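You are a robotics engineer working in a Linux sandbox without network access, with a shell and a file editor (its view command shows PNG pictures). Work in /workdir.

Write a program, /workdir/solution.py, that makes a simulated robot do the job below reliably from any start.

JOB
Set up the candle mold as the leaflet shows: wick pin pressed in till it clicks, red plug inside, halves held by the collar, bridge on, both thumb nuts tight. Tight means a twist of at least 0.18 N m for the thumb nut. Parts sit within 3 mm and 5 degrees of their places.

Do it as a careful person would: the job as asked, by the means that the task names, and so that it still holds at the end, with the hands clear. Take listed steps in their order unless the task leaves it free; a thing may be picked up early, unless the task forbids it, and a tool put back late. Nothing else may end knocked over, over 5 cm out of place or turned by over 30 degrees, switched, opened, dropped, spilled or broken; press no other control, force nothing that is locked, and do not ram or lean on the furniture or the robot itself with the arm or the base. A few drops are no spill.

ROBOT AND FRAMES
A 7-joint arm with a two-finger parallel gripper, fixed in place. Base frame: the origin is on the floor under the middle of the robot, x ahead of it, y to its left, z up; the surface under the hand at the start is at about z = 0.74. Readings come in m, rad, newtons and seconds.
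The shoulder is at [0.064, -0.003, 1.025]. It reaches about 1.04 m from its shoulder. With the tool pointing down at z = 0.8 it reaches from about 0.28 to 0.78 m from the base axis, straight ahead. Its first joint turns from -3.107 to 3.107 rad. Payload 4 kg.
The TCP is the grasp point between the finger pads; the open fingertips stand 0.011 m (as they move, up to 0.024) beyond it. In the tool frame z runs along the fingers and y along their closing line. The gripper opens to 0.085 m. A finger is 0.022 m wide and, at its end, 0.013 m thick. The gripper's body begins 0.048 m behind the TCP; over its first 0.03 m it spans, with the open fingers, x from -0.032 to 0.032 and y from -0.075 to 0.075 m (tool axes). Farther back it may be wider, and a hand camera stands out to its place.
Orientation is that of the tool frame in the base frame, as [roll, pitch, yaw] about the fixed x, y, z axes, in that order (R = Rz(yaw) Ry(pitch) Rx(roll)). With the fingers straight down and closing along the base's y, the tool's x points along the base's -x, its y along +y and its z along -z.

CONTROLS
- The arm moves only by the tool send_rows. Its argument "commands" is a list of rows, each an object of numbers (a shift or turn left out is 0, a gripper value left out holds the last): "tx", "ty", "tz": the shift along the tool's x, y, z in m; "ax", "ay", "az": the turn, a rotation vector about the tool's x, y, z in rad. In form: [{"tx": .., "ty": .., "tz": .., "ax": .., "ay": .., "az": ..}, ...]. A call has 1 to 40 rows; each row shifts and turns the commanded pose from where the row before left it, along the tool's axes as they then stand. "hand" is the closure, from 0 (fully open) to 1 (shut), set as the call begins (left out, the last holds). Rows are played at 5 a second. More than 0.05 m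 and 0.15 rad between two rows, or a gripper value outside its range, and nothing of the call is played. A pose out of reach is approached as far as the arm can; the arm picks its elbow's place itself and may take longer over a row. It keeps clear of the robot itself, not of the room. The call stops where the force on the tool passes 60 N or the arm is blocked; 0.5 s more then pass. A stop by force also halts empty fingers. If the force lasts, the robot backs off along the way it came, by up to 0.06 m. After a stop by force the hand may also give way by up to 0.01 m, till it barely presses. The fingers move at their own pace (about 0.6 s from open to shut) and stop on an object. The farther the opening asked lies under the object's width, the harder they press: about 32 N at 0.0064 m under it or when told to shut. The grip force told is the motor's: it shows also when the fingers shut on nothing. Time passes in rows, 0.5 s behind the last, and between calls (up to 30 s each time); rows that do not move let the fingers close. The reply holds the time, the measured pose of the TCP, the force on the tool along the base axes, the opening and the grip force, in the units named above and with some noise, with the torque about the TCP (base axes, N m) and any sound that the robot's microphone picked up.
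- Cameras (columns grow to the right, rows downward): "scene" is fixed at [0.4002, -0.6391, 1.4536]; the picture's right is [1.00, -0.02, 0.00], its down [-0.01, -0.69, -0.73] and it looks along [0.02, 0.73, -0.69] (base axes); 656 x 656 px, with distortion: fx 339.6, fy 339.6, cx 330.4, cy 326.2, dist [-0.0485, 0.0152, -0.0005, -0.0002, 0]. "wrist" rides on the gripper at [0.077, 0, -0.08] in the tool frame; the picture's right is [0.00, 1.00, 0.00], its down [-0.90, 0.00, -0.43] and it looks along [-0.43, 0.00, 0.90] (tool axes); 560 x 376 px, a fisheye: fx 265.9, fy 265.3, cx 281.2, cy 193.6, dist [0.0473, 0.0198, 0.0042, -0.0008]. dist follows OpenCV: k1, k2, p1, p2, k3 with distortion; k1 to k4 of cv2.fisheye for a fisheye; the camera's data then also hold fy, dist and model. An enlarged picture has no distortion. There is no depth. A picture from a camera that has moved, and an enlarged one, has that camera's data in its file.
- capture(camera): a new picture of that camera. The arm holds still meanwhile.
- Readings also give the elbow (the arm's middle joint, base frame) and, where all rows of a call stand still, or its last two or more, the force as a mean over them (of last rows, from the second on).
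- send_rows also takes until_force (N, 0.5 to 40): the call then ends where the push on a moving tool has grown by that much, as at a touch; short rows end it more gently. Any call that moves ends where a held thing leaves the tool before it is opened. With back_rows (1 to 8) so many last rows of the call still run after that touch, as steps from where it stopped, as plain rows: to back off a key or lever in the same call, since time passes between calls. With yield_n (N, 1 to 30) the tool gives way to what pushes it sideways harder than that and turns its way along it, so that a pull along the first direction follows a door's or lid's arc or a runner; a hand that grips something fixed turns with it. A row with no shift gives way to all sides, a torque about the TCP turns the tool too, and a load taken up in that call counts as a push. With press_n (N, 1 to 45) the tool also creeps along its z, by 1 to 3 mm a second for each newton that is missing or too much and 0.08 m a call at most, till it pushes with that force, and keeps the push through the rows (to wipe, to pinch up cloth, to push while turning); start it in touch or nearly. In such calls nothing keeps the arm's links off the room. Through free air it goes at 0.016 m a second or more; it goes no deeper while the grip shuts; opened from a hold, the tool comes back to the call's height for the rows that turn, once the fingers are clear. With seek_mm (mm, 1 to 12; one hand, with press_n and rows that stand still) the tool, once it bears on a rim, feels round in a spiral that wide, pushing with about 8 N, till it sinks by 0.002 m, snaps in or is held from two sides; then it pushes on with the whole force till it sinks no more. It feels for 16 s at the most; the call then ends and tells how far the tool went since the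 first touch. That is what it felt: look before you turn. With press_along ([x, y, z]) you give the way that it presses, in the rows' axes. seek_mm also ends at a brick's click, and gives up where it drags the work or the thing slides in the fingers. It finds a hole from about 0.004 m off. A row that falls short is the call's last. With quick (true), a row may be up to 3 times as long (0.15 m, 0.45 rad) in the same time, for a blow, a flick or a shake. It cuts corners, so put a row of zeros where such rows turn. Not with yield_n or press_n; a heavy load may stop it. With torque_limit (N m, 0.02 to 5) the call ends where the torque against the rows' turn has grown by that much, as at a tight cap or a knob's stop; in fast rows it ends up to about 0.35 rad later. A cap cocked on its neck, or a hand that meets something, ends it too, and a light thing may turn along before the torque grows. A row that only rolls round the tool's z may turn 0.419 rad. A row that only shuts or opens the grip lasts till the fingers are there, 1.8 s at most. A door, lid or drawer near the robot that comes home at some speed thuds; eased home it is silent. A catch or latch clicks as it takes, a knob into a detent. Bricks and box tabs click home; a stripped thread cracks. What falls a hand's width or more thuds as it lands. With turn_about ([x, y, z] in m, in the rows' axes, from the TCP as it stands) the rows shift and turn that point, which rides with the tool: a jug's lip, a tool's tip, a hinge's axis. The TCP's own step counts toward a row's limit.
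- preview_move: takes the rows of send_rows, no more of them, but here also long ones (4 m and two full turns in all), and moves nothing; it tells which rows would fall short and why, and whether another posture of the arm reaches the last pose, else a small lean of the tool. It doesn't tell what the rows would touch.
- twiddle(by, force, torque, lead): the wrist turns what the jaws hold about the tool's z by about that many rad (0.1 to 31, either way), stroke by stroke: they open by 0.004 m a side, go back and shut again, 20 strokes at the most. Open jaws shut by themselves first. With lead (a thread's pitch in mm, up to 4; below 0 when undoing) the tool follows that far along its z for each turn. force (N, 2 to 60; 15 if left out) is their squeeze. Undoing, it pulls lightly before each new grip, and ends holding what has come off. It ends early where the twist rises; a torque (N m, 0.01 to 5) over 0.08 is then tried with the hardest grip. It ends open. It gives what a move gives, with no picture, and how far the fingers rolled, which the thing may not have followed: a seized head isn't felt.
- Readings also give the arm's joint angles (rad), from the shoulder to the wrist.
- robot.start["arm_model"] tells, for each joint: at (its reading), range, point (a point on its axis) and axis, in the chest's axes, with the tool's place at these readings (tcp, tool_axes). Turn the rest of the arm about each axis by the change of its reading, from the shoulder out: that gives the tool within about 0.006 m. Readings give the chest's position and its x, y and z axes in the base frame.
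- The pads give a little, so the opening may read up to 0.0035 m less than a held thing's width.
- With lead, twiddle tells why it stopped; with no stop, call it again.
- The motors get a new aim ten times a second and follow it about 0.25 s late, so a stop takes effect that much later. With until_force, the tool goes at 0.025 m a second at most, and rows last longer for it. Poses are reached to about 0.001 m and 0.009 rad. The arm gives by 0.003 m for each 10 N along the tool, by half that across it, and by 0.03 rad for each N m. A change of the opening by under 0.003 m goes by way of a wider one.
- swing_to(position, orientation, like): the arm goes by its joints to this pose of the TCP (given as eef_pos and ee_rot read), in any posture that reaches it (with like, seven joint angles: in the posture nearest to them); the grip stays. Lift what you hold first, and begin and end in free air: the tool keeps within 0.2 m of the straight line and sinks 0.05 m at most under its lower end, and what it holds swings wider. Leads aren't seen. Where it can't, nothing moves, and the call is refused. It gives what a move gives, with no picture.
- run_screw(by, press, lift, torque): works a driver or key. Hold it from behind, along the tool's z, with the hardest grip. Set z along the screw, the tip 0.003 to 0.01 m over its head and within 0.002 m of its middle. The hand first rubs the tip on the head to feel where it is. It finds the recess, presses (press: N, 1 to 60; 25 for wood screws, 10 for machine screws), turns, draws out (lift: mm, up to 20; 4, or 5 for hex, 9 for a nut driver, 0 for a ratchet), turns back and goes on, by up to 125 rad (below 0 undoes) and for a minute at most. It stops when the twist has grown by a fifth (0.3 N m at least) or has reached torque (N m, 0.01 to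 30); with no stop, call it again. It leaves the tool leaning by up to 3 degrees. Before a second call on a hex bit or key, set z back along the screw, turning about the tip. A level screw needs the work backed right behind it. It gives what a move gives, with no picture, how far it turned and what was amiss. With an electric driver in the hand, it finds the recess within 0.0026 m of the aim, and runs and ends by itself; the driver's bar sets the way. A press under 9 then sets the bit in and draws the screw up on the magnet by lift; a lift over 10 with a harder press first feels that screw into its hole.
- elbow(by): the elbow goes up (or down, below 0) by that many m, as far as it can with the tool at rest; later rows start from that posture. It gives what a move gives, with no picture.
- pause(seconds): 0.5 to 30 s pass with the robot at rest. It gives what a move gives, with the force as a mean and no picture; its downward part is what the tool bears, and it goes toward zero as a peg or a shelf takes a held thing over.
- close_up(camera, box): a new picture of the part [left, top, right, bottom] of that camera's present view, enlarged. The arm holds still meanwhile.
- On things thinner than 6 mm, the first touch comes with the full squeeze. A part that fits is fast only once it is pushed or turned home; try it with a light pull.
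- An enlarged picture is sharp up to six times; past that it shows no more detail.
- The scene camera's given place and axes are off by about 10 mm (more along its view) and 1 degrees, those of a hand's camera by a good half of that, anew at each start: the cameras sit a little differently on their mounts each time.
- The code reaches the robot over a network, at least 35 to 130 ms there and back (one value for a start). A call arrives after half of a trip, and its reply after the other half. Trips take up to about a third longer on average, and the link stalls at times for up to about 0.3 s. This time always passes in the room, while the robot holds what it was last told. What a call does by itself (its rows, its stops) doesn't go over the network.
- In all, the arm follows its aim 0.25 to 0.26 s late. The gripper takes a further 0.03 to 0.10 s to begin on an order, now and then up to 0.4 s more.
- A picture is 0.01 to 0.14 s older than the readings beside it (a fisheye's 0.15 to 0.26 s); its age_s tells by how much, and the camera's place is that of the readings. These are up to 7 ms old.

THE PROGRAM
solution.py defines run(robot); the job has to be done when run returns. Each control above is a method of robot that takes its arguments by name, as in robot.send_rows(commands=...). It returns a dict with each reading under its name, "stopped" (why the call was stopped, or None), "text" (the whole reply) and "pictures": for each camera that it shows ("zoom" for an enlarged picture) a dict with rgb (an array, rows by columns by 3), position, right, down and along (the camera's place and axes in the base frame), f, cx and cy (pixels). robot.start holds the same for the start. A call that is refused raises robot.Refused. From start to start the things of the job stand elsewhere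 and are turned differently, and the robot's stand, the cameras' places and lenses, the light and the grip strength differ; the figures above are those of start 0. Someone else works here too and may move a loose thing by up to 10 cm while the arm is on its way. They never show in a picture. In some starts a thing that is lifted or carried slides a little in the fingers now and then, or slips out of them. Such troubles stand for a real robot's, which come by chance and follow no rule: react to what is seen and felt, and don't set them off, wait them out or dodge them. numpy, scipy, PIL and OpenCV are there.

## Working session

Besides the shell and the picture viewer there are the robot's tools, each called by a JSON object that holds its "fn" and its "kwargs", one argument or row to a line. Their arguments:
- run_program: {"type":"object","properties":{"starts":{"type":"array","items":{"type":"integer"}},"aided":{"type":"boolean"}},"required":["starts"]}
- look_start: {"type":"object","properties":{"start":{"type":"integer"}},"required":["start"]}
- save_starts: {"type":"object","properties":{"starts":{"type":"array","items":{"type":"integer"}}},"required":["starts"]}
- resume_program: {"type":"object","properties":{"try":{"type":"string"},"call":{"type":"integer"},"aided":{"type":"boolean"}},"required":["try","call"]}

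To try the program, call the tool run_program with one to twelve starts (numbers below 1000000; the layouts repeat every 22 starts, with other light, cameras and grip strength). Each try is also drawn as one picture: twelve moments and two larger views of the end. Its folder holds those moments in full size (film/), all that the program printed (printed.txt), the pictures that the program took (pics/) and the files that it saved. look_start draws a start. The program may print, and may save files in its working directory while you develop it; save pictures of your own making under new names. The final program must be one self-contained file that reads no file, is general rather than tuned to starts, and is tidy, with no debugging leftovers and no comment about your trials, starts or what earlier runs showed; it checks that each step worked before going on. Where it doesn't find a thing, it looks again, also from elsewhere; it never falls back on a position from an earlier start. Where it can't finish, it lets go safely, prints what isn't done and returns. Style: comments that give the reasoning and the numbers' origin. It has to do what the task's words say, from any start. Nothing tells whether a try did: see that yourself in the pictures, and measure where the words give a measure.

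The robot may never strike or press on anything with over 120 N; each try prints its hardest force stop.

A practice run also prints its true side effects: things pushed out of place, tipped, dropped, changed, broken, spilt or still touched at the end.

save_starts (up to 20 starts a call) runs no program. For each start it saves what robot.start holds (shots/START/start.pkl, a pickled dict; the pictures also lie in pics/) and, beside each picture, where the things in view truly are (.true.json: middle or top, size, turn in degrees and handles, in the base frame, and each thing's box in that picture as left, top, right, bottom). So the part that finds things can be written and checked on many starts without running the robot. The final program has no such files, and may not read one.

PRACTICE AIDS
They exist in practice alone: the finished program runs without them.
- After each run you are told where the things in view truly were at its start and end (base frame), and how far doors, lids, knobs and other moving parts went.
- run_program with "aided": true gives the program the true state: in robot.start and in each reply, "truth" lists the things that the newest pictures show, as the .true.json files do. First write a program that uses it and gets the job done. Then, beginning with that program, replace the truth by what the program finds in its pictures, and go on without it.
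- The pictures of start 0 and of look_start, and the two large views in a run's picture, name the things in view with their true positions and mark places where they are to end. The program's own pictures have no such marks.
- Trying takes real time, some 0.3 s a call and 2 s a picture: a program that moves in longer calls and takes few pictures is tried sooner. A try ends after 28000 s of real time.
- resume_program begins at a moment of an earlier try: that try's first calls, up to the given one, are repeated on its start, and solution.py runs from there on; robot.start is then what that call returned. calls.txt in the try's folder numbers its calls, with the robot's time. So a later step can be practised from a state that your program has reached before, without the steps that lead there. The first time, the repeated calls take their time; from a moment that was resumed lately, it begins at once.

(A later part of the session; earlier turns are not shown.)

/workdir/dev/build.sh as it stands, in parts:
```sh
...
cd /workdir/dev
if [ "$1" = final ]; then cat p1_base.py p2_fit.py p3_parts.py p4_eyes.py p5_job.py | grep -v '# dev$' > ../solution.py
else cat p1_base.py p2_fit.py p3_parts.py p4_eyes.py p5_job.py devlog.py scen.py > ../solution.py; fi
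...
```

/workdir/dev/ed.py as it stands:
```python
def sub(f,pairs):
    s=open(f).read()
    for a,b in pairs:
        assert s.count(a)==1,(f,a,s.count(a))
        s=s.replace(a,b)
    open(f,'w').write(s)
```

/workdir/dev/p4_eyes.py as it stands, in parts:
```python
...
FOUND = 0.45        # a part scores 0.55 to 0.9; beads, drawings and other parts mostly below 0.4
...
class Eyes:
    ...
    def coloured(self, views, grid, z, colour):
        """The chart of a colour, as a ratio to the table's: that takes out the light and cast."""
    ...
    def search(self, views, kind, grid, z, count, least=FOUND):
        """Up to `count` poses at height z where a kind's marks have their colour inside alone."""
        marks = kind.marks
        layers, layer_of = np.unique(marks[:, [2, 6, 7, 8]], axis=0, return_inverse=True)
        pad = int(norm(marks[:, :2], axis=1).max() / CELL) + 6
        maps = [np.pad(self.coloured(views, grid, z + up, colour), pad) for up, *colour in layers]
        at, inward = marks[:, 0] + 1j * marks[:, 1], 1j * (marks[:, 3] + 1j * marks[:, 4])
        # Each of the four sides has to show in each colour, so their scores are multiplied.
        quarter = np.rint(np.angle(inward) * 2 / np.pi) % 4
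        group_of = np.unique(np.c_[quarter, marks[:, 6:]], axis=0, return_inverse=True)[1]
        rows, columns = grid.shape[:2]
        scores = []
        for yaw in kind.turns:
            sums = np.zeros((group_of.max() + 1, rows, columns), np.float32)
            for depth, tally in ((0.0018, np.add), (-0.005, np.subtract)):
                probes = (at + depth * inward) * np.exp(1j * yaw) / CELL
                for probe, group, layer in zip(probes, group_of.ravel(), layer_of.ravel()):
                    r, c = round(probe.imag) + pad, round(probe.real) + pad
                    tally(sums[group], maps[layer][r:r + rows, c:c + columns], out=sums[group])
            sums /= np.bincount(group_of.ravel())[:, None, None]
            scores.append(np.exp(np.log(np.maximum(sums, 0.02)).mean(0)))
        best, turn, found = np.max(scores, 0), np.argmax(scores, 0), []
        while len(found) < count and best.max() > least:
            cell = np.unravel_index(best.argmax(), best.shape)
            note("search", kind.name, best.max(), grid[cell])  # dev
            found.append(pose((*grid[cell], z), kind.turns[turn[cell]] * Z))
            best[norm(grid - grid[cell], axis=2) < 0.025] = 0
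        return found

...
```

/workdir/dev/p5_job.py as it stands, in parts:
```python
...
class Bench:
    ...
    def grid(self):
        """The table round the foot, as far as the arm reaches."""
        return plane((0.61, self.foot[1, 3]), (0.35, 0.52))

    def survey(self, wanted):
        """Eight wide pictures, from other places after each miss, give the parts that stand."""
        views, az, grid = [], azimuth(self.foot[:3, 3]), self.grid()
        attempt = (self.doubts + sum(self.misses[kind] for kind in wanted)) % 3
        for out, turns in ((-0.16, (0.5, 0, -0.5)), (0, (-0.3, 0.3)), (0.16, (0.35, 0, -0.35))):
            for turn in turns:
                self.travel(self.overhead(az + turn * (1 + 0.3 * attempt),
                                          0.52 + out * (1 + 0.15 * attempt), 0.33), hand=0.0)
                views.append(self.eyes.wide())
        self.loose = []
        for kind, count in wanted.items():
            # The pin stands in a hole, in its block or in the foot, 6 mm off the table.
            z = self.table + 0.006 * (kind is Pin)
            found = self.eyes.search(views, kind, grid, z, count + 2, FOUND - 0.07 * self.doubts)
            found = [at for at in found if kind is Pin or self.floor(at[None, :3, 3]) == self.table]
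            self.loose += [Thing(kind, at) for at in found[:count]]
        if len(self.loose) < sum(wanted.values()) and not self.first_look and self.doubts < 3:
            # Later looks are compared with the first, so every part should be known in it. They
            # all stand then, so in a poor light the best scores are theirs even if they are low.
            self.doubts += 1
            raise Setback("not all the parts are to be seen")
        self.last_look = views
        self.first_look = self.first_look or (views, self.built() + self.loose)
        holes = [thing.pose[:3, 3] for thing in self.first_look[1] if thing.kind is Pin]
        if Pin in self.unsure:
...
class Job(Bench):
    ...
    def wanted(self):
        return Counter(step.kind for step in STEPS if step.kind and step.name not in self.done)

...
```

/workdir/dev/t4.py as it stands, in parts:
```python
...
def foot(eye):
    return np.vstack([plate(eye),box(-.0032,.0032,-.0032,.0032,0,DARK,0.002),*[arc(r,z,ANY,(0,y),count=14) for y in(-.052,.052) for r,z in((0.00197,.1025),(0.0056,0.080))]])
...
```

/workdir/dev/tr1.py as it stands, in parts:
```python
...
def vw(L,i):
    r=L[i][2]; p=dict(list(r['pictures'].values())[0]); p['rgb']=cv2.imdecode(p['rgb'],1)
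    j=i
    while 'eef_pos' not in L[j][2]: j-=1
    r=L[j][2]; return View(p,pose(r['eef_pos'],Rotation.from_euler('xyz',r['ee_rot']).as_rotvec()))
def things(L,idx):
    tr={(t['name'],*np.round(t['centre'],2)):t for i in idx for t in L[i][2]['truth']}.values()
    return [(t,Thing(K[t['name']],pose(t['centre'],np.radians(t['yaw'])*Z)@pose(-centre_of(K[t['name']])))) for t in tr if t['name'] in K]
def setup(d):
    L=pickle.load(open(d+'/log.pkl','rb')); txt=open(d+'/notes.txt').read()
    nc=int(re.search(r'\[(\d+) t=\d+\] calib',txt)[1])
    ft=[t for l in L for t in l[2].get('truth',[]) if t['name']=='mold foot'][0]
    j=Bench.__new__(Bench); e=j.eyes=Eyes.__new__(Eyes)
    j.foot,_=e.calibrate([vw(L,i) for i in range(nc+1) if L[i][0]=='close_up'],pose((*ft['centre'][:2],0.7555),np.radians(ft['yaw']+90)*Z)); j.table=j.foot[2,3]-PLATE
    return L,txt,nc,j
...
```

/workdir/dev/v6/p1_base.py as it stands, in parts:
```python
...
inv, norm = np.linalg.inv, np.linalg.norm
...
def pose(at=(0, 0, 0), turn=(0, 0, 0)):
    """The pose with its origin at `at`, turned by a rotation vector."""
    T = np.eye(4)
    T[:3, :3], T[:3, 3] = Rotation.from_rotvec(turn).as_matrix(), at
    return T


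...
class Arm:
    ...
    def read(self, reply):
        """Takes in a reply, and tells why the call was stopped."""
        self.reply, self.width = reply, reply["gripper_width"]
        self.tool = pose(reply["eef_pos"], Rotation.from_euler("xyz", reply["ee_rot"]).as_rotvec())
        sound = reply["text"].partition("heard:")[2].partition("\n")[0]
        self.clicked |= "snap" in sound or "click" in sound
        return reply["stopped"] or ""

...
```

```bash
cd /workdir; for s in 039_start166 039_start167 039_start171 039_start168 035_start127; do echo == $s; grep -E "bridge" runs/$s/notes.txt | grep -vE "hold|feel|inject|views" | cut -c1-150 | head -14; done; grep -n "def grid" -A3 dev/final_036.py; grep -h "bridge" runs/036_*/printed.txt
```

```text
== 039_start166
[31 t=52] search bridge 0.581 [ 0.27 -0.11]
[31 t=52] search bridge 0.579 [ 0.77 -0.04]
[31 t=52] search bridge 0.464 [0.27 0.01]
[156 t=236] search bridge 0.593 [ 0.77 -0.04]
[156 t=236] search bridge 0.545 [ 0.27 -0.11]
[156 t=236] search bridge 0.487 [0.27 0.01]
[336 t=571] search bridge 0.505 [ 0.77 -0.04]
[336 t=571] search bridge 0.456 [0.27 0.01]
[363 t=615] step lay the bridge on
[368 t=620] take bridge 0.008 [ 0.77 -0.04  0.74] tilt 0.000 Grip(at=(0, 0, 0.011), across=array([0., 1., 0.]), width=0.02, bonus=0.0) None
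[370 t=622] sight bridge 0.758 [-0.14 -0.72  0.  ] | err [-0.1 -0.5 -0. ] tilt 0.0/0
[374 t=629] sight bridge 0.775 [0.19 0.37 0.  ] | err [ 0.  -0.1 -0. ] tilt 0.0/0
[382 t=638] shut bridge 0.020
    ## drop ['bridge', 'present', -1, 0.89] at [0.64 0.02 0.9 ]
== 039_start167
[31 t=56] search bridge 0.661 [ 0.27 -0.07]
[31 t=56] search bridge 0.629 [ 0.71 -0.05]
[107 t=183] search bridge 0.602 [ 0.71 -0.05]
[107 t=183] search bridge 0.523 [0.27 0.05]
[107 t=183] search bridge 0.482 [ 0.27 -0.1 ]
[279 t=444] search bridge 0.676 [ 0.27 -0.07]
[279 t=444] search bridge 0.628 [ 0.71 -0.05]
[319 t=538] step lay the bridge on
[325 t=544] take bridge -0.000 [ 0.27 -0.07  0.74] tilt -0.400 Grip(at=(0, 0, 0.006), across=array([-0., -1., -0.]), width=0.02, bonus=-0.0) [0. 0. 1.
[327 t=551] sight bridge 0.233 [-5.99  2.47  0.  ] | err [-445.5  -15.     0.2] tilt 0.0/0
[327 t=551] setback lay the bridge on the bridge isn't where it was
[337 t=567] sits bridge 0.108 [0.45 0.73 3.81] [ 0.53 -1.02  0.93] | err [-68.1 173.3  99.5] tilt 1.1/0
[353 t=590] search bridge 0.578 [ 0.71 -0.05]
[353 t=590] step lay the bridge on
== 039_start171
[32 t=55] search bridge 0.635 [ 0.27 -0.09]
[32 t=55] search bridge 0.610 [ 0.71 -0.09]
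[32 t=55] search bridge 0.504 [0.27 0.03]
[125 t=200] search bridge 0.647 [ 0.27 -0.09]
[125 t=200] search bridge 0.624 [ 0.71 -0.09]
[125 t=200] search bridge 0.484 [0.27 0.03]
[279 t=452] step lay the bridge on
[295 t=476] take bridge -0.001 [ 0.27 -0.09  0.74] tilt -0.400 Grip(at=(0, 0, 0.006), across=array([-0., -1., -0.]), width=0.02, bonus=-0.0) [0. 0. 1.
[297 t=482] sight bridge 0.283 [-6.38  0.02  0.  ] | err [-447.9    2.1    0.3] tilt 0.0/0
[297 t=482] setback lay the bridge on the bridge isn't where it was
[306 t=497] sits bridge 0.100 [ 0.78 -0.27  1.34] [-0.59  1.25 -0.85] | err [-68.5 164.4  97.1] tilt 1.4/0
[322 t=518] search bridge 0.553 [ 0.71 -0.09]
[322 t=518] search bridge 0.526 [0.27 0.03]
[322 t=518] step lay the bridge on
== 039_start168
[31 t=54] search bridge 0.668 [ 0.27 -0.05]
[31 t=54] search bridge 0.601 [ 0.75 -0.02]
[111 t=182] search bridge 0.666 [ 0.27 -0.05]
[111 t=182] search bridge 0.610 [ 0.75 -0.02]
[323 t=587] step lay the bridge on
[340 t=605] take bridge -0.000 [ 0.27 -0.05  0.74] tilt -0.400 Grip(at=(0, 0, 0.006), across=array([-0., -1., -0.]), width=0.02, bonus=-0.0) [0. 0. 1.
[342 t=612] sight bridge 0.292 [-6.82  2.06  0.  ] | err [-493.3  -28.4   -0.1] tilt 0.0/0
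[342 t=612] setback lay the bridge on the bridge isn't where it was
[352 t=628] sits bridge 0.104 [ 0.09 -0.82  5.55] [ 0.47 -2.05  0.63] | err [-113.4  192.9  100.9] tilt 2.1/0
[368 t=650] search bridge 0.582 [ 0.75 -0.02]
[368 t=650] search bridge 0.455 [ 0.27 -0.09]
[368 t=650] step lay the bridge on
[373 t=663] take bridge 0.008 [ 0.75 -0.02  0.74] tilt 0.000 Grip(at=(0, 0, 0.011), across=array([0., 1., 0.]), width=0.02, bonus=0.0) None
[375 t=665] sight bridge 0.842 [ 0.09 -0.74  0.  ] | err [-0.4  0.3 -0.1] tilt 0.0/0
== 035_start127
[32 t=64] search bridge 0.680 [ 0.27 -0.09]
[32 t=64] search bridge 0.631 [ 0.71 -0.09]
[128 t=222] search bridge 0.619 [ 0.71 -0.09]
[128 t=222] search bridge 0.616 [ 0.27 -0.09]
[233 t=387] step lay the bridge on
[239 t=393] take bridge 0.008 [ 0.71 -0.09  0.74] tilt 0.000 Grip(at=(0, 0, 0.011), across=array([0., 1., 0.]), width=0.02, bonus=0.0) None
[241 t=395] sight bridge 0.733 [ 0.53 -0.03  0.  ] | err [0.  0.3 0.1] tilt 0.0/0
[245 t=402] sight bridge 0.842 [ 0.22 -0.52  0.  ] | err [ 0.3 -0.2  0.1] tilt 0.0/0
[250 t=408] shut bridge 0.020
[266 t=427] sits bridge 0.675 [-0.91  0.55  0.86] [ 0.53 -0.03  0.03] | err [0.2 0.  0.5] tilt 0.5/0
1071:    def grid(self):
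1072-        """The table round the foot, as far as the arm reaches."""
1073-        return plane((0.61, self.foot[1, 3]), (0.35, 0.52))
1074-
lay the bridge on: the bridge isn't where it was
lay the bridge on: the bridge isn't where it was
lay the bridge on: the bridge isn't where it was
```

```bash
cd /workdir/dev; cat > e.py <<'E'
from ed import sub
sub('p5_job.py',[
('''        self.loose = []
        for kind, count in wanted.items():
''','''        # At the table's near edge the robot's own dark column shows, and looks like the bridge.
        self.loose, inner = [], grid[:, grid[0, :, 0] > 0.33]
        for kind, count in wanted.items():
'''),
('self.eyes.search(views, kind, grid, z, count + 2, FOUND','self.eyes.search(views, kind, inner, z, count + 2, FOUND'),
])
E
python3 e.py; awk 'length>100 && !/# dev$/' p1_base.py p2_fit.py p3_parts.py p4_eyes.py p5_job.py
cat > s4.py <<'E'
import sys
exec(open('tr1.py').read().split("if __name__")[0])
from multiprocessing import Pool
def one(d):
    L,txt,nc,j=setup(d)
    caps=[i for i in range(nc,len(L)) if L[i][0]=='capture'][:8]
    views=[vw(L,i) for i in caps]; grid=j.grid(); inner=grid[:, grid[0,:,0]>.33]; th=[x for t,x in things(L,caps)]
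    out=d[-12:]
    global note
    for kind,c in((Pin,1),(Plug,1),(Half,2),(Collar,1),(Bridge,1),(Nut,2)):
        S=[]; note=lambda *a:S.append(a[2:])
        j.eyes.search(views,kind,inner,j.table+.006*(kind is Pin),c+1,.15)
        out+=' | '+kind.name[-4:]+' '+' '.join('%.2f'%s+('' if any(x.kind is kind and norm(x.pose[:2,3]-p)<.012 for x in th) else 'x(%.2f,%.2f)'%(p[0],p[1]-j.foot[1,3])) for s,p in S)
    return out
if __name__=='__main__':
    ds=sorted(glob.glob('/workdir/runs/041_*'))+sorted(glob.glob('/workdir/runs/039_*'))+['/workdir/runs/040_start177']
    with Pool(2) as p:
        for r in p.imap(one,ds): print(r,flush=True)
E
time python3 s4.py
```

```text
041_start100 |  pin 0.85 0.31x(0.73,-0.41) | plug 0.86 | half 0.67 0.67 0.27x(0.86,-0.05) | llar 0.69 | idge 0.59 0.33x(0.63,-0.42) |  nut 0.82 0.80 0.22x(0.73,-0.43)
041_start143 |  pin 0.78 0.36x(0.66,-0.52) | plug 0.91 | half 0.76 0.71 0.24x(0.87,0.01) | llar 0.81 | idge 0.58 0.29x(0.63,-0.40) |  nut 0.75 0.47 0.19x(0.46,-0.09)
041_start154 |  pin 0.73 0.48x(0.33,-0.20) | plug 0.89 | half 0.85 0.74 0.27x(0.94,0.03) | llar 0.77 | idge 0.64 0.33x(0.68,-0.42) |  nut 0.80 0.76 0.20x(0.78,-0.44)
041_start155 |  pin 0.77 0.34x(0.57,-0.52) | plug 0.86 | half 0.73 0.68 0.26x(0.85,-0.04) | llar 0.76 | idge 0.57 0.28x(0.62,-0.40) |  nut 0.67 0.47 0.19x(0.73,-0.44)
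041_start164 |  pin 0.77 0.40x(0.66,-0.52) | plug 0.87 | half 0.86 0.69 0.31x(0.88,-0.43) | llar 0.80 | idge 0.64 0.29x(0.63,-0.40) |  nut 0.84 0.69 0.32x(0.58,-0.51)
041_start177 |  pin 0.76 0.37x(0.72,0.29) | plug 0.87 | half 0.84 0.77 0.26x(0.35,0.50) | llar 0.74 | idge 0.58 0.29x(0.62,-0.40) |  nut 0.77 0.54 0.20x(0.57,-0.18)
041_start179 |  pin 0.76 0.58x(0.33,-0.23) | plug 0.84 | half 0.86 0.83 0.29x(0.89,0.02) | llar 0.74 | idge 0.66 0.28x(0.67,-0.40) |  nut 0.80 0.79 0.41x(0.63,-0.51)
041_start181 |  pin 0.75 0.56x(0.33,-0.12) | plug 0.82 | half 0.77 0.74 0.28x(0.91,0.10) | llar 0.77 | idge 0.68 0.31x(0.92,0.27) |  nut 0.76 0.69 0.21x(0.78,-0.44)
039_start164 |  pin 0.77 0.37x(0.66,-0.52) | plug 0.84 | half 0.84 0.57 0.31x(0.88,-0.43) | llar 0.81 | idge 0.65 0.29x(0.63,-0.40) |  nut 0.75 0.59 0.29x(0.58,-0.51)
039_start165 |  pin 0.78 0.35x(0.66,-0.52) | plug 0.92 | half 0.74 0.69 0.29x(0.82,0.46) | llar 0.83 | idge 0.60 0.28x(0.63,-0.40) |  nut 0.84 0.62 0.19x(0.46,-0.09)
039_start166 |  pin 0.86 0.36x(0.66,-0.52) | plug 0.86 | half 0.75 0.72 0.31x(0.58,-0.34) | llar 0.72 | idge 0.58 0.34x(0.63,-0.42) |  nut 0.88 0.88 0.25x(0.73,-0.44)
039_start167 |  pin 0.79 0.40x(0.86,-0.45) | plug 0.91 | half 0.89 0.82 0.27x(0.86,0.05) | llar 0.83 | idge 0.63 0.31x(0.63,-0.42) |  nut 0.77 0.62 0.28x(0.58,-0.51)
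039_start168 |  pin 0.75 0.37x(0.67,-0.52) | plug 0.86 | half 0.83 0.83 0.39x(0.94,-0.13) | llar 0.80 | idge 0.60 0.28x(0.62,-0.40) |  nut 0.77 0.70 0.24x(0.53,-0.22)
039_start169 |  pin 0.76 0.61x(0.33,-0.10) | plug 0.86 | half 0.79 0.70 0.26x(0.91,0.10) | llar 0.72 0.16x(0.81,-0.45) | idge 0.62 0.36x(0.68,-0.42) |  nut 0.90 0.78 0.21x(0.78,-0.44)
039_start170 |  pin 0.80 0.36x(0.66,-0.52) | plug 0.86 | half 0.92 0.77 0.35x(0.85,-0.44) | llar 0.80 | idge 0.60 0.34x(0.63,-0.42) |  nut 0.80 0.74 0.20x(0.44,-0.07)
039_start171 |  pin 0.79 0.30x(0.73,-0.41) | plug 0.84 | half 0.90 0.87 0.25x(0.58,-0.34) | llar 0.82 | idge 0.61 0.32x(0.63,-0.42) |  nut 0.87 0.85 0.21x(0.48,-0.07)
039_start172 |  pin 0.85 0.36x(0.65,0.29) | plug 0.91 | half 0.77 0.75 0.33x(0.94,0.11) | llar 0.78 | idge 0.66 0.34x(0.63,-0.42) |  nut 0.87 0.80 0.20x(0.52,-0.06)
039_start173 |  pin 0.80 0.28x(0.66,-0.52) | plug 0.85 | half 0.77 0.68 0.31x(0.84,-0.44) | llar 0.77 | idge 0.64 0.32x(0.63,-0.40) |  nut 0.61 0.58 0.21x(0.54,-0.22)
040_start177 |  pin 0.58 0.41x(0.72,0.26) | plug 0.70 | half 0.31 0.30x(0.88,-0.01) 0.30x(0.87,-0.16) | llar 0.54 | idge 0.48 0.29x(0.62,-0.40) |  nut 0.45 0.43 0.19x(0.73,0.34)
real	2m29.384s
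user	3m58.655s
sys	0m35.622s
```

```bash
cd /workdir/dev; cat > e.py <<'E'
from ed import sub
sub('p5_job.py',[
('''        # At the table's near edge the robot's own dark column shows, and looks like the bridge.
        self.loose, inner = [], grid[:, grid[0, :, 0] > 0.33]
''','''        self.loose = []
'''),
('self.eyes.search(views, kind, inner, z, count + 2, FOUND','self.eyes.search(views, kind, grid, z, count + 2, FOUND'),
])
sub('p4_eyes.py',[('''        maps = [np.pad(self.coloured(views, grid, z + up, colour), pad) for up, *colour in layers]
''','''        # Padded with zeros, the dark of the robot's column would end at the border, like a part.
        maps = [np.pad(self.coloured(views, grid, z + up, colour), pad, "edge")
                for up, *colour in layers]
''')])
E
python3 e.py; sed -i 's/inner=grid\[:, grid\[0,:,0\]>.33\]/inner=grid/' s4.py; time python3 s4.py
```

```text
041_start100 |  pin 0.85 0.31x(0.73,-0.41) | plug 0.86 | half 0.67 0.67 0.27x(0.86,-0.05) | llar 0.69 | idge 0.59 0.33x(0.63,-0.42) |  nut 0.82 0.80 0.22x(0.73,-0.43)
041_start143 |  pin 0.78 0.28x(0.84,-0.41) | plug 0.91 | half 0.76 0.71 0.24x(0.87,0.01) | llar 0.81 | idge 0.58 0.29x(0.63,-0.40) |  nut 0.75 0.47 0.19x(0.46,-0.09)
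041_start154 |  pin 0.73 0.40x(0.32,-0.19) | plug 0.89 | half 0.85 0.74 0.25x(0.96,0.08) | llar 0.77 | idge 0.64 0.33x(0.68,-0.42) |  nut 0.80 0.76 0.20x(0.78,-0.44)
041_start155 |  pin 0.77 0.33x(0.54,-0.44) | plug 0.86 | half 0.73 0.68 0.26x(0.85,-0.04) | llar 0.76 | idge 0.57 0.28x(0.62,-0.40) |  nut 0.67 0.47 0.19x(0.73,-0.44)
041_start164 |  pin 0.77 0.28x(0.88,-0.48) | plug 0.87 | half 0.86 0.69 0.31x(0.88,-0.43) | llar 0.80 | idge 0.64 0.29x(0.63,-0.40) |  nut 0.84 0.69 0.30x(0.58,-0.51)
041_start177 |  pin 0.76 0.37x(0.72,0.29) | plug 0.87 | half 0.84 0.77 0.25x(0.87,-0.08) | llar 0.74 | idge 0.58 0.29x(0.62,-0.40) |  nut 0.77 0.54 0.20x(0.57,-0.18)
041_start179 |  pin 0.76 0.44x(0.33,-0.23) | plug 0.84 | half 0.86 0.83 0.29x(0.89,0.02) | llar 0.74 | idge 0.66 0.28x(0.67,-0.40) |  nut 0.80 0.79 0.34x(0.63,-0.51)
041_start181 |  pin 0.75 0.43x(0.33,-0.20) | plug 0.82 | half 0.77 0.74 0.28x(0.91,0.10) | llar 0.77 | idge 0.68 0.31x(0.92,0.27) |  nut 0.76 0.69 0.21x(0.78,-0.44)
039_start164 |  pin 0.77 0.29x(0.88,-0.48) | plug 0.84 | half 0.84 0.57 0.31x(0.88,-0.43) | llar 0.81 | idge 0.65 0.29x(0.63,-0.40) |  nut 0.75 0.59 0.24x(0.58,-0.51)
039_start165 |  pin 0.78 0.32x(0.87,-0.46) | plug 0.92 | half 0.74 0.69 0.29x(0.82,0.46) | llar 0.83 | idge 0.60 0.28x(0.63,-0.40) |  nut 0.84 0.62 0.19x(0.46,-0.09)
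039_start166 |  pin 0.86 0.34x(0.28,0.15) | plug 0.86 | half 0.75 0.72 0.31x(0.58,-0.34) | llar 0.72 | idge 0.58 0.34x(0.63,-0.42) |  nut 0.88 0.88 0.25x(0.73,-0.44)
039_start167 |  pin 0.79 0.40x(0.86,-0.45) | plug 0.91 | half 0.89 0.82 0.27x(0.86,0.05) | llar 0.83 | idge 0.63 0.31x(0.63,-0.42) |  nut 0.77 0.62 0.23x(0.58,-0.51)
039_start168 |  pin 0.75 0.35x(0.86,-0.45) | plug 0.86 | half 0.83 0.83 0.29x(0.93,-0.11) | llar 0.80 | idge 0.60 0.30x(0.27,-0.22) |  nut 0.77 0.70 0.24x(0.53,-0.22)
039_start169 |  pin 0.76 0.40x(0.32,-0.10) | plug 0.86 | half 0.79 0.70 0.26x(0.91,0.10) | llar 0.72 0.16x(0.81,-0.45) | idge 0.62 0.36x(0.68,-0.42) |  nut 0.90 0.78 0.21x(0.78,-0.44)
039_start170 |  pin 0.80 0.29x(0.73,-0.41) | plug 0.86 | half 0.92 0.77 0.35x(0.85,-0.44) | llar 0.80 | idge 0.60 0.34x(0.63,-0.42) |  nut 0.80 0.74 0.20x(0.44,-0.07)
039_start171 |  pin 0.79 0.30x(0.73,-0.41) | plug 0.84 | half 0.90 0.87 0.25x(0.58,-0.34) | llar 0.82 | idge 0.61 0.32x(0.63,-0.42) |  nut 0.87 0.85 0.21x(0.48,-0.07)
039_start172 |  pin 0.85 0.36x(0.65,0.29) | plug 0.91 | half 0.77 0.75 0.29x(0.94,0.10) | llar 0.78 | idge 0.66 0.34x(0.63,-0.42) |  nut 0.87 0.80 0.20x(0.52,-0.06)
039_start173 |  pin 0.80 0.28x(0.28,-0.21) | plug 0.85 | half 0.77 0.68 0.31x(0.84,-0.44) | llar 0.77 | idge 0.64 0.32x(0.63,-0.40) |  nut 0.61 0.58 0.21x(0.54,-0.22)
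040_start177 |  pin 0.58 0.41x(0.72,0.26) | plug 0.70 | half 0.31 0.30x(0.88,-0.01) 0.30x(0.87,-0.16) | llar 0.54 | idge 0.48 0.29x(0.62,-0.40) |  nut 0.45 0.43 0.19x(0.73,0.34)
real	2m41.566s
user	4m21.389s
sys	0m37.677s
```

```bash
cd /workdir/dev; sed -i 's/and self.doubts < 3:/and self.doubts < 2:/' p5_job.py; awk 'length>100 && !/# dev$/' p1_base.py p2_fit.py p3_parts.py p4_eyes.py p5_job.py; ./build.sh final; cp ../solution.py final_042.py; python3 -m pyflakes ../solution.py 2>&1 | head; grep -n "note(\|margin" ../solution.py
```

```text
1692 ../solution.py
python3.13: No module named pyflakes
```

{"fn": "run_program", "kwargs": {
  "starts": [182,183,184,185,186,187,188,189,190,191,192,193]
}}

```text
start 182: the program ran to its end; ended at 1269 s after 535 calls; force stops 0; side effects: none; picture: runs/042_start182/film.png
truly, at the start (base frame, m): mold plug middle [0.597, 0.23, 0.749], turned 171.0 degrees; mold half middle [0.472, 0.074, 0.78], turned -29.0 degrees; mold half middle [0.494, -0.029, 0.78], turned -172.0 degrees; mold collar middle [0.531, -0.119, 0.749], turned 102.0 degrees; wick bridge middle [0.72, -0.165, 0.746], turned 47.0 degrees; wick pin middle [0.708, 0.256, 0.804], turned 180.0 degrees; thumb nut middle [0.628, -0.14, 0.748], turned 121.0 degrees; thumb nut middle [0.582, -0.248, 0.748], turned 151.0 degrees; clay wheel bead middle [0.58, -0.385, 0.748], turned -70.0 degrees
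truly, at the end (base frame, m): mold plug middle [0.64, 0.019, 0.765], turned 139.0 degrees; mold half middle [0.641, 0.03, 0.796], turned 90.0 degrees; mold half middle [0.64, 0.008, 0.796], turned -90.0 degrees; mold collar middle [0.641, 0.019, 0.813], turned 91.0 degrees; wick bridge middle [0.64, 0.019, 0.842], turned 90.0 degrees; wick pin middle [0.64, 0.019, 0.803], turned 63.0 degrees; thumb nut middle [0.64, -0.033, 0.856], turned 100.0 degrees; thumb nut middle [0.64, 0.071, 0.856], turned 171.0 degrees; mold foot middle [0.64, 0.019, 0.799], turned -90.0 degrees
press the pin in: the wick pin slipped out of the fingers
press the pin in: the wick pin slipped out of the fingers
start the first nut: the thumb nut isn't where it was
The mold is set up.

start 183: the program ran to its end; ended at 1258 s after 522 calls; force stops 0; side effects: none; picture: runs/042_start183/film.png
truly, at the start (base frame, m): mold plug middle [0.562, 0.385, 0.749], turned 123.0 degrees; mold half middle [0.548, 0.464, 0.78], turned 51.0 degrees; mold half middle [0.624, 0.318, 0.78], turned -118.0 degrees; mold collar middle [0.465, 0.122, 0.749], turned -101.0 degrees; wick bridge middle [0.663, 0.012, 0.746], turned 17.0 degrees; wick pin middle [0.709, 0.406, 0.804], turned 180.0 degrees; thumb nut middle [0.541, -0.064, 0.748], turned -72.0 degrees; thumb nut middle [0.654, -0.065, 0.748], turned -147.0 degrees
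truly, at the end (base frame, m): mold plug middle [0.64, 0.17, 0.765], turned 94.0 degrees; mold half middle [0.64, 0.158, 0.796], turned -90.0 degrees; mold half middle [0.64, 0.182, 0.796], turned 90.0 degrees; mold collar middle [0.64, 0.17, 0.813], turned -120.0 degrees; wick bridge middle [0.64, 0.17, 0.842], turned 90.0 degrees; wick pin middle [0.64, 0.17, 0.802], turned 164.0 degrees; thumb nut middle [0.64, 0.118, 0.856], turned -107.0 degrees; thumb nut middle [0.64, 0.222, 0.856], turned -151.0 degrees; mold foot middle [0.64, 0.17, 0.799], turned -90.0 degrees; leaflet middle [0.882, 0.074, 0.873], turned -84.0 degrees
press the pin in: the wick pin slipped out of the fingers
stand the second half: the mold half slipped out of the fingers
start the first nut: the thumb nut isn't where it was
The mold is set up.

start 184: the program ran to its end; ended at 942 s after 405 calls; force stops 0; side effects: none; picture: runs/042_start184/film.png
truly, at the start (base frame, m): mold plug middle [0.574, 0.143, 0.749], turned -25.0 degrees; mold half middle [0.615, 0.381, 0.78], turned 138.0 degrees; mold half middle [0.529, 0.265, 0.78], turned -57.0 degrees; mold collar middle [0.576, 0.021, 0.749], turned 29.0 degrees; wick bridge middle [0.672, -0.09, 0.746], turned 159.0 degrees; wick pin middle [0.758, 0.306, 0.804], turned -180.0 degrees; thumb nut middle [0.507, -0.065, 0.748], turned -14.0 degrees; thumb nut middle [0.574, -0.104, 0.748], turned 174.0 degrees
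truly, at the end (base frame, m): mold plug middle [0.69, 0.07, 0.765], turned -34.0 degrees; mold half middle [0.69, 0.059, 0.796], turned -91.0 degrees; mold half middle [0.69, 0.082, 0.796], turned 90.0 degrees; mold collar middle [0.69, 0.071, 0.813], turned 29.0 degrees; wick bridge middle [0.691, 0.07, 0.842], turned 90.0 degrees; wick pin middle [0.69, 0.07, 0.803], turned 150.0 degrees; thumb nut middle [0.69, 0.122, 0.856], turned -20.0 degrees; thumb nut middle [0.69, 0.018, 0.856], turned 136.0 degrees; mold foot middle [0.69, 0.07, 0.799], turned -90.0 degrees
The mold is set up.

start 185: the program ran to its end; ended at 967 s after 407 calls; force stops 0; side effects: none; picture: runs/042_start185/film.png
truly, at the start (base frame, m): mold plug middle [0.554, 0.361, 0.749], turned -60.0 degrees; mold half middle [0.615, 0.448, 0.78], turned 77.0 degrees; mold half middle [0.632, 0.366, 0.78], turned -143.0 degrees; mold collar middle [0.585, 0.12, 0.749], turned -78.0 degrees; wick bridge middle [0.726, 0.013, 0.746], turned 117.0 degrees; wick pin middle [0.759, 0.456, 0.804], turned 180.0 degrees; thumb nut middle [0.548, -0.07, 0.748], turned -64.0 degrees; thumb nut middle [0.696, -0.103, 0.748], turned -56.0 degrees; clay ball bead middle [0.63, -0.27, 0.755], turned -70.0 degrees; clay wheel bead middle [0.63, -0.185, 0.748], turned -70.0 degrees; clay barrel bead middle [0.71, -0.27, 0.749], turned -70.0 degrees; clay bowl bead middle [0.72, -0.185, 0.751], turned -70.0 degrees; totem foot middle [0.68, -0.4, 0.761], turned -90.0 degrees; clay bird middle [0.785, -0.23, 0.763], turned -90.0 degrees; clay block bead middle [0.63, -0.53, 0.75], turned -70.0 degrees
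truly, at the end (base frame, m): mold plug middle [0.689, 0.22, 0.765], turned -106.0 degrees; mold half middle [0.69, 0.208, 0.796], turned -90.0 degrees; mold half middle [0.69, 0.231, 0.796], turned 91.0 degrees; mold collar middle [0.691, 0.22, 0.813], turned -108.0 degrees; wick bridge middle [0.69, 0.219, 0.842], turned 90.0 degrees; wick pin middle [0.69, 0.22, 0.803], turned -178.0 degrees; thumb nut middle [0.69, 0.168, 0.856], turned -71.0 degrees; thumb nut middle [0.69, 0.272, 0.856], turned -66.0 degrees; mold foot middle [0.69, 0.22, 0.799], turned -90.0 degrees
The mold is set up.

start 186: the program ran to its end; ended at 1307 s after 570 calls; force stops 0; side effects: none; picture: runs/042_start186/film.png
truly, at the start (base frame, m): mold plug middle [0.533, 0.234, 0.749], turned 18.0 degrees; mold half middle [0.732, 0.092, 0.78], turned -15.0 degrees; mold half middle [0.628, 0.368, 0.78], turned -146.0 degrees; mold collar middle [0.461, 0.112, 0.749], turned 109.0 degrees; wick bridge middle [0.73, -0.074, 0.746], turned -175.0 degrees; wick pin middle [0.709, 0.356, 0.804], turned 180.0 degrees; thumb nut middle [0.578, -0.117, 0.748], turned 39.0 degrees; thumb nut middle [0.633, -0.128, 0.748], turned -132.0 degrees; mold foot middle [0.64, 0.12, 0.799], turned -90.0 degrees
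truly, at the end (base frame, m): mold plug middle [0.64, 0.12, 0.765], turned -18.0 degrees; mold half middle [0.64, 0.109, 0.796], turned -90.0 degrees; mold half middle [0.64, 0.132, 0.796], turned 90.0 degrees; mold collar middle [0.64, 0.12, 0.813], turned 99.0 degrees; wick bridge middle [0.64, 0.119, 0.842], turned -90.0 degrees; wick pin middle [0.64, 0.12, 0.802], turned 155.0 degrees; thumb nut middle [0.64, 0.172, 0.856], turned 3.0 degrees; thumb nut middle [0.64, 0.068, 0.856], turned -141.0 degrees; mold foot middle [0.64, 0.12, 0.799], turned -90.0 degrees
put the plug on: the red plug slipped out of the fingers
stand the second half: the mold half slipped out of the fingers
The mold is set up.

start 187: the program ran to its end; ended at 908 s after 385 calls; force stops 0; side effects: none; picture: runs/042_start187/film.png
truly, at the start (base frame, m): mold plug middle [0.427, 0.203, 0.749], turned 29.0 degrees; mold half middle [0.673, 0.33, 0.78], turned 106.0 degrees; mold half middle [0.747, 0.173, 0.78], turned 92.0 degrees; mold collar middle [0.485, 0.089, 0.749], turned 15.0 degrees; wick bridge middle [0.746, 0.042, 0.746], turned -68.0 degrees; wick pin middle [0.709, 0.406, 0.804], turned 180.0 degrees; thumb nut middle [0.642, 0.027, 0.748], turned -138.0 degrees; thumb nut middle [0.559, 0.0, 0.748], turned -66.0 degrees; clay wheel bead middle [0.58, -0.235, 0.748], turned -70.0 degrees; clay bowl bead middle [0.67, -0.235, 0.751], turned -70.0 degrees; clay ball bead middle [0.58, -0.32, 0.755], turned -70.0 degrees; clay barrel bead middle [0.66, -0.32, 0.749], turned -70.0 degrees; clay bird middle [0.735, -0.28, 0.763], turned -90.0 degrees; mold foot middle [0.64, 0.17, 0.799], turned -90.0 degrees; totem foot middle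 [0.63, -0.45, 0.761], turned -90.0 degrees
truly, at the end (base frame, m): mold plug middle [0.64, 0.17, 0.765], turned 3.0 degrees; mold half middle [0.64, 0.159, 0.796], turned -90.0 degrees; mold half middle [0.64, 0.181, 0.796], turned 90.0 degrees; mold collar middle [0.64, 0.17, 0.813], turned -25.0 degrees; wick bridge middle [0.64, 0.169, 0.842], turned -90.0 degrees; wick pin middle [0.64, 0.17, 0.803], turned 160.0 degrees; thumb nut middle [0.64, 0.118, 0.856], turned -142.0 degrees; thumb nut middle [0.64, 0.222, 0.856], turned -102.0 degrees; mold foot middle [0.64, 0.17, 0.799], turned -90.0 degrees
The mold is set up.

start 188: the program ran to its end; ended at 944 s after 391 calls; force stops 0; side effects: none; picture: runs/042_start188/film.png
truly, at the start (base frame, m): mold plug middle [0.559, 0.143, 0.749], turned 154.0 degrees; mold half middle [0.752, 0.08, 0.78], turned 131.0 degrees; mold half middle [0.471, 0.102, 0.78], turned -153.0 degrees; mold collar middle [0.52, -0.073, 0.749], turned -54.0 degrees; wick bridge middle [0.767, -0.043, 0.746], turned -108.0 degrees; wick pin middle [0.708, 0.256, 0.804], turned -180.0 degrees; thumb nut middle [0.612, -0.259, 0.748], turned -150.0 degrees; thumb nut middle [0.595, -0.195, 0.748], turned 93.0 degrees
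truly, at the end (base frame, m): mold plug middle [0.64, 0.019, 0.765], turned 133.0 degrees; mold half middle [0.64, 0.008, 0.796], turned -90.0 degrees; mold half middle [0.64, 0.031, 0.796], turned 90.0 degrees; mold collar middle [0.64, 0.02, 0.813], turned -54.0 degrees; wick bridge middle [0.641, 0.02, 0.842], turned -91.0 degrees; wick pin middle [0.64, 0.019, 0.803], turned 169.0 degrees; thumb nut middle [0.641, 0.071, 0.856], turned -143.0 degrees; thumb nut middle [0.64, -0.033, 0.856], turned 82.0 degrees; mold foot middle [0.64, 0.019, 0.799], turned -90.0 degrees
The mold is set up.

start 189: the program ran to its end; ended at 915 s after 374 calls; force stops 0; side effects: none; picture: runs/042_start189/film.png
truly, at the start (base frame, m): mold plug middle [0.457, 0.172, 0.749], turned 102.0 degrees; mold half middle [0.741, 0.134, 0.78], turned 29.0 degrees; mold half middle [0.437, 0.353, 0.78], turned 70.0 degrees; mold collar middle [0.44, -0.01, 0.749], turned 173.0 degrees; wick bridge middle [0.707, -0.053, 0.746], turned 0.0 degrees; wick pin middle [0.709, 0.356, 0.804], turned 180.0 degrees; thumb nut middle [0.423, -0.118, 0.748], turned -15.0 degrees; thumb nut middle [0.716, -0.135, 0.748], turned -100.0 degrees; mold foot middle [0.64, 0.12, 0.799], turned -90.0 degrees; clay wheel bead middle [0.58, -0.285, 0.748], turned -70.0 degrees
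truly, at the end (base frame, m): mold plug middle [0.64, 0.12, 0.765], turned 70.0 degrees; mold half middle [0.64, 0.108, 0.796], turned -90.0 degrees; mold half middle [0.64, 0.131, 0.796], turned 90.0 degrees; mold collar middle [0.64, 0.12, 0.813], turned 153.0 degrees; wick bridge middle [0.64, 0.12, 0.842], turned 90.0 degrees; wick pin middle [0.64, 0.12, 0.803], turned 150.0 degrees; thumb nut middle [0.64, 0.172, 0.856], turned -37.0 degrees; thumb nut middle [0.64, 0.068, 0.856], turned -107.0 degrees; mold foot middle [0.64, 0.12, 0.799], turned -90.0 degrees
The mold is set up.

start 190: the program ran to its end; ended at 927 s after 409 calls; force stops 0; side effects: none; picture: runs/042_start190/film.png
truly, at the start (base frame, m): mold plug middle [0.549, 0.318, 0.749], turned 18.0 degrees; mold half middle [0.761, 0.139, 0.78], turned 108.0 degrees; mold half middle [0.591, 0.388, 0.78], turned -180.0 degrees; mold collar middle [0.529, -0.029, 0.749], turned -42.0 degrees; wick bridge middle [0.754, -0.023, 0.746], turned -64.0 degrees; wick pin middle [0.709, 0.406, 0.804], turned 180.0 degrees; thumb nut middle [0.628, 0.01, 0.748], turned 133.0 degrees; thumb nut middle [0.761, -0.144, 0.748], turned 128.0 degrees; mold foot middle [0.64, 0.17, 0.799], turned -90.0 degrees; clay wheel bead middle [0.58, -0.235, 0.748], turned -70.0 degrees; clay bowl bead middle [0.67, -0.235, 0.751], turned -70.0 degrees; clay ball bead middle [0.58, -0.32, 0.755], turned -70.0 degrees; leaflet middle [0.915, 0.075, 0.873], turned -90.0 degrees
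truly, at the end (base frame, m): mold plug middle [0.64, 0.17, 0.765], turned -14.0 degrees; mold half middle [0.64, 0.158, 0.796], turned -89.0 degrees; mold half middle [0.64, 0.181, 0.796], turned 91.0 degrees; mold collar middle [0.64, 0.17, 0.813], turned -52.0 degrees; wick bridge middle [0.641, 0.169, 0.842], turned -90.0 degrees; wick pin middle [0.64, 0.169, 0.803], turned 158.0 degrees; thumb nut middle [0.64, 0.117, 0.856], turned 114.0 degrees; thumb nut middle [0.64, 0.221, 0.856], turned 122.0 degrees; mold foot middle [0.64, 0.169, 0.799], turned -90.0 degrees
The mold is set up.

start 191: the program ran to its end; ended at 924 s after 384 calls; force stops 0; side effects: none; picture: runs/042_start191/film.png
truly, at the start (base frame, m): mold plug middle [0.464, 0.254, 0.749], turned -57.0 degrees; mold half middle [0.586, 0.405, 0.78], turned 98.0 degrees; mold half middle [0.655, 0.239, 0.78], turned 84.0 degrees; mold collar middle [0.563, 0.025, 0.749], turned -16.0 degrees; wick bridge middle [0.742, -0.028, 0.746], turned 175.0 degrees; wick pin middle [0.759, 0.356, 0.804], turned 180.0 degrees; thumb nut middle [0.531, -0.07, 0.748], turned 159.0 degrees; thumb nut middle [0.634, -0.073, 0.748], turned 83.0 degrees
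truly, at the end (base frame, m): mold plug middle [0.69, 0.12, 0.765], turned -110.0 degrees; mold half middle [0.69, 0.132, 0.796], turned 90.0 degrees; mold half middle [0.69, 0.109, 0.796], turned -90.0 degrees; mold collar middle [0.69, 0.12, 0.813], turned -37.0 degrees; wick bridge middle [0.691, 0.12, 0.842], turned 90.0 degrees; wick pin middle [0.69, 0.12, 0.803], turned 169.0 degrees; thumb nut middle [0.69, 0.068, 0.856], turned 141.0 degrees; thumb nut middle [0.69, 0.172, 0.856], turned 52.0 degrees; mold foot middle [0.69, 0.12, 0.799], turned -90.0 degrees
The mold is set up.

start 192: the program ran to its end; ended at 910 s after 381 calls; force stops 0; side effects: none; picture: runs/042_start192/film.png
truly, at the start (base frame, m): mold plug middle [0.524, 0.082, 0.749], turned 139.0 degrees; mold half middle [0.514, 0.187, 0.78], turned 49.0 degrees; mold half middle [0.732, -0.016, 0.78], turned 178.0 degrees; mold collar middle [0.454, -0.004, 0.749], turned -94.0 degrees; wick bridge middle [0.684, -0.131, 0.746], turned -172.0 degrees; wick pin middle [0.708, 0.306, 0.804], turned -180.0 degrees; thumb nut middle [0.641, -0.251, 0.748], turned 180.0 degrees; thumb nut middle [0.672, -0.188, 0.748], turned 76.0 degrees; clay wheel bead middle [0.58, -0.335, 0.748], turned -70.0 degrees; clay ball bead middle [0.58, -0.42, 0.755], turned -70.0 degrees; clay bowl bead middle [0.67, -0.335, 0.751], turned -70.0 degrees; clay barrel bead middle [0.66, -0.42, 0.749], turned -70.0 degrees; clay bird middle [0.735, -0.379, 0.763], turned -90.0 degrees; totem foot middle [0.63, -0.55, 0.761], turned -90.0 degrees
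truly, at the end (base frame, m): mold plug middle [0.64, 0.07, 0.765], turned 117.0 degrees; mold half middle [0.64, 0.059, 0.796], turned -90.0 degrees; mold half middle [0.64, 0.082, 0.796], turned 90.0 degrees; mold collar middle [0.64, 0.071, 0.813], turned -124.0 degrees; wick bridge middle [0.64, 0.071, 0.842], turned -90.0 degrees; wick pin middle [0.64, 0.07, 0.803], turned 151.0 degrees; thumb nut middle [0.64, 0.122, 0.856], turned 163.0 degrees; thumb nut middle [0.64, 0.018, 0.856], turned 65.0 degrees; mold foot middle [0.64, 0.07, 0.799], turned -90.0 degrees
The mold is set up.

start 193: the program ran to its end; ended at 940 s after 407 calls; force stops 0; side effects: none; picture: runs/042_start193/film.png
truly, at the start (base frame, m): mold plug middle [0.585, 0.192, 0.749], turned -83.0 degrees; mold half middle [0.629, 0.289, 0.78], turned -88.0 degrees; mold half middle [0.469, 0.277, 0.78], turned 104.0 degrees; mold collar middle [0.511, 0.008, 0.749], turned 164.0 degrees; wick bridge middle [0.709, -0.094, 0.746], turned -85.0 degrees; wick pin middle [0.708, 0.306, 0.804], turned 180.0 degrees; thumb nut middle [0.517, -0.078, 0.748], turned -94.0 degrees; thumb nut middle [0.575, -0.14, 0.748], turned -65.0 degrees; mold foot middle [0.64, 0.07, 0.799], turned -90.0 degrees
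truly, at the end (base frame, m): mold plug middle [0.64, 0.07, 0.765], turned -112.0 degrees; mold half middle [0.64, 0.082, 0.796], turned 90.0 degrees; mold half middle [0.64, 0.059, 0.796], turned -90.0 degrees; mold collar middle [0.64, 0.07, 0.813], turned 134.0 degrees; wick bridge middle [0.64, 0.07, 0.842], turned -90.0 degrees; wick pin middle [0.64, 0.07, 0.802], turned 149.0 degrees; thumb nut middle [0.64, 0.018, 0.856], turned -112.0 degrees; thumb nut middle [0.64, 0.122, 0.856], turned -85.0 degrees; mold foot middle [0.64, 0.07, 0.799], turned -90.0 degrees
The mold is set up.
```

```bash
cd /workdir; ls runs/042_start182; head -5 runs/042_start182/calls.txt; grep -n twiddle runs/042_start182/calls.txt | cut -c1-400; grep -c . runs/042_start182/calls.txt; cat dev/calls.py | head -30
```

```text
calls.txt
film
film.png
pics
printed.txt
solution.py
1 0.1 s capture
2 1.3 s send_rows
3 7.9 s send_rows
4 9.1 s send_rows
5 9.1 s capture
453:453 829.3 s twiddle
458:458 889.0 s twiddle
461:461 938.5 s twiddle
466:466 980.3 s twiddle
506:506 1082.3 s twiddle
508:508 1139.3 s twiddle
511:511 1188.5 s twiddle
513:513 1227.9 s twiddle
526:526 1255.8 s twiddle
535
import pickle,sys,numpy as np
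np.set_printoptions(precision=3,suppress=True,linewidth=200)
L=pickle.load(open('log.pkl','rb'))
for a in sys.argv[1:]:
    i,j=map(int,a.split('-'))
    for k in range(i,j+1):
        n,kw,r=L[k]
        if 'eef_pos' in r: print(k,n[:5],'t=%.0f'%r.get('t',0),len(kw.get('commands',[])),{q:v for q,v in kw.items() if q in('hand','until_force')},np.array(r['eef_pos']),'w=%.4f g=%.0f'%(r['gripper_width'],r['grip_force']),r['ft_force'],np.array(r['joint angles']).round(1) if 'J' in __import__('os').environ else '',(r['stopped'] or '')[:60])
    print()
```

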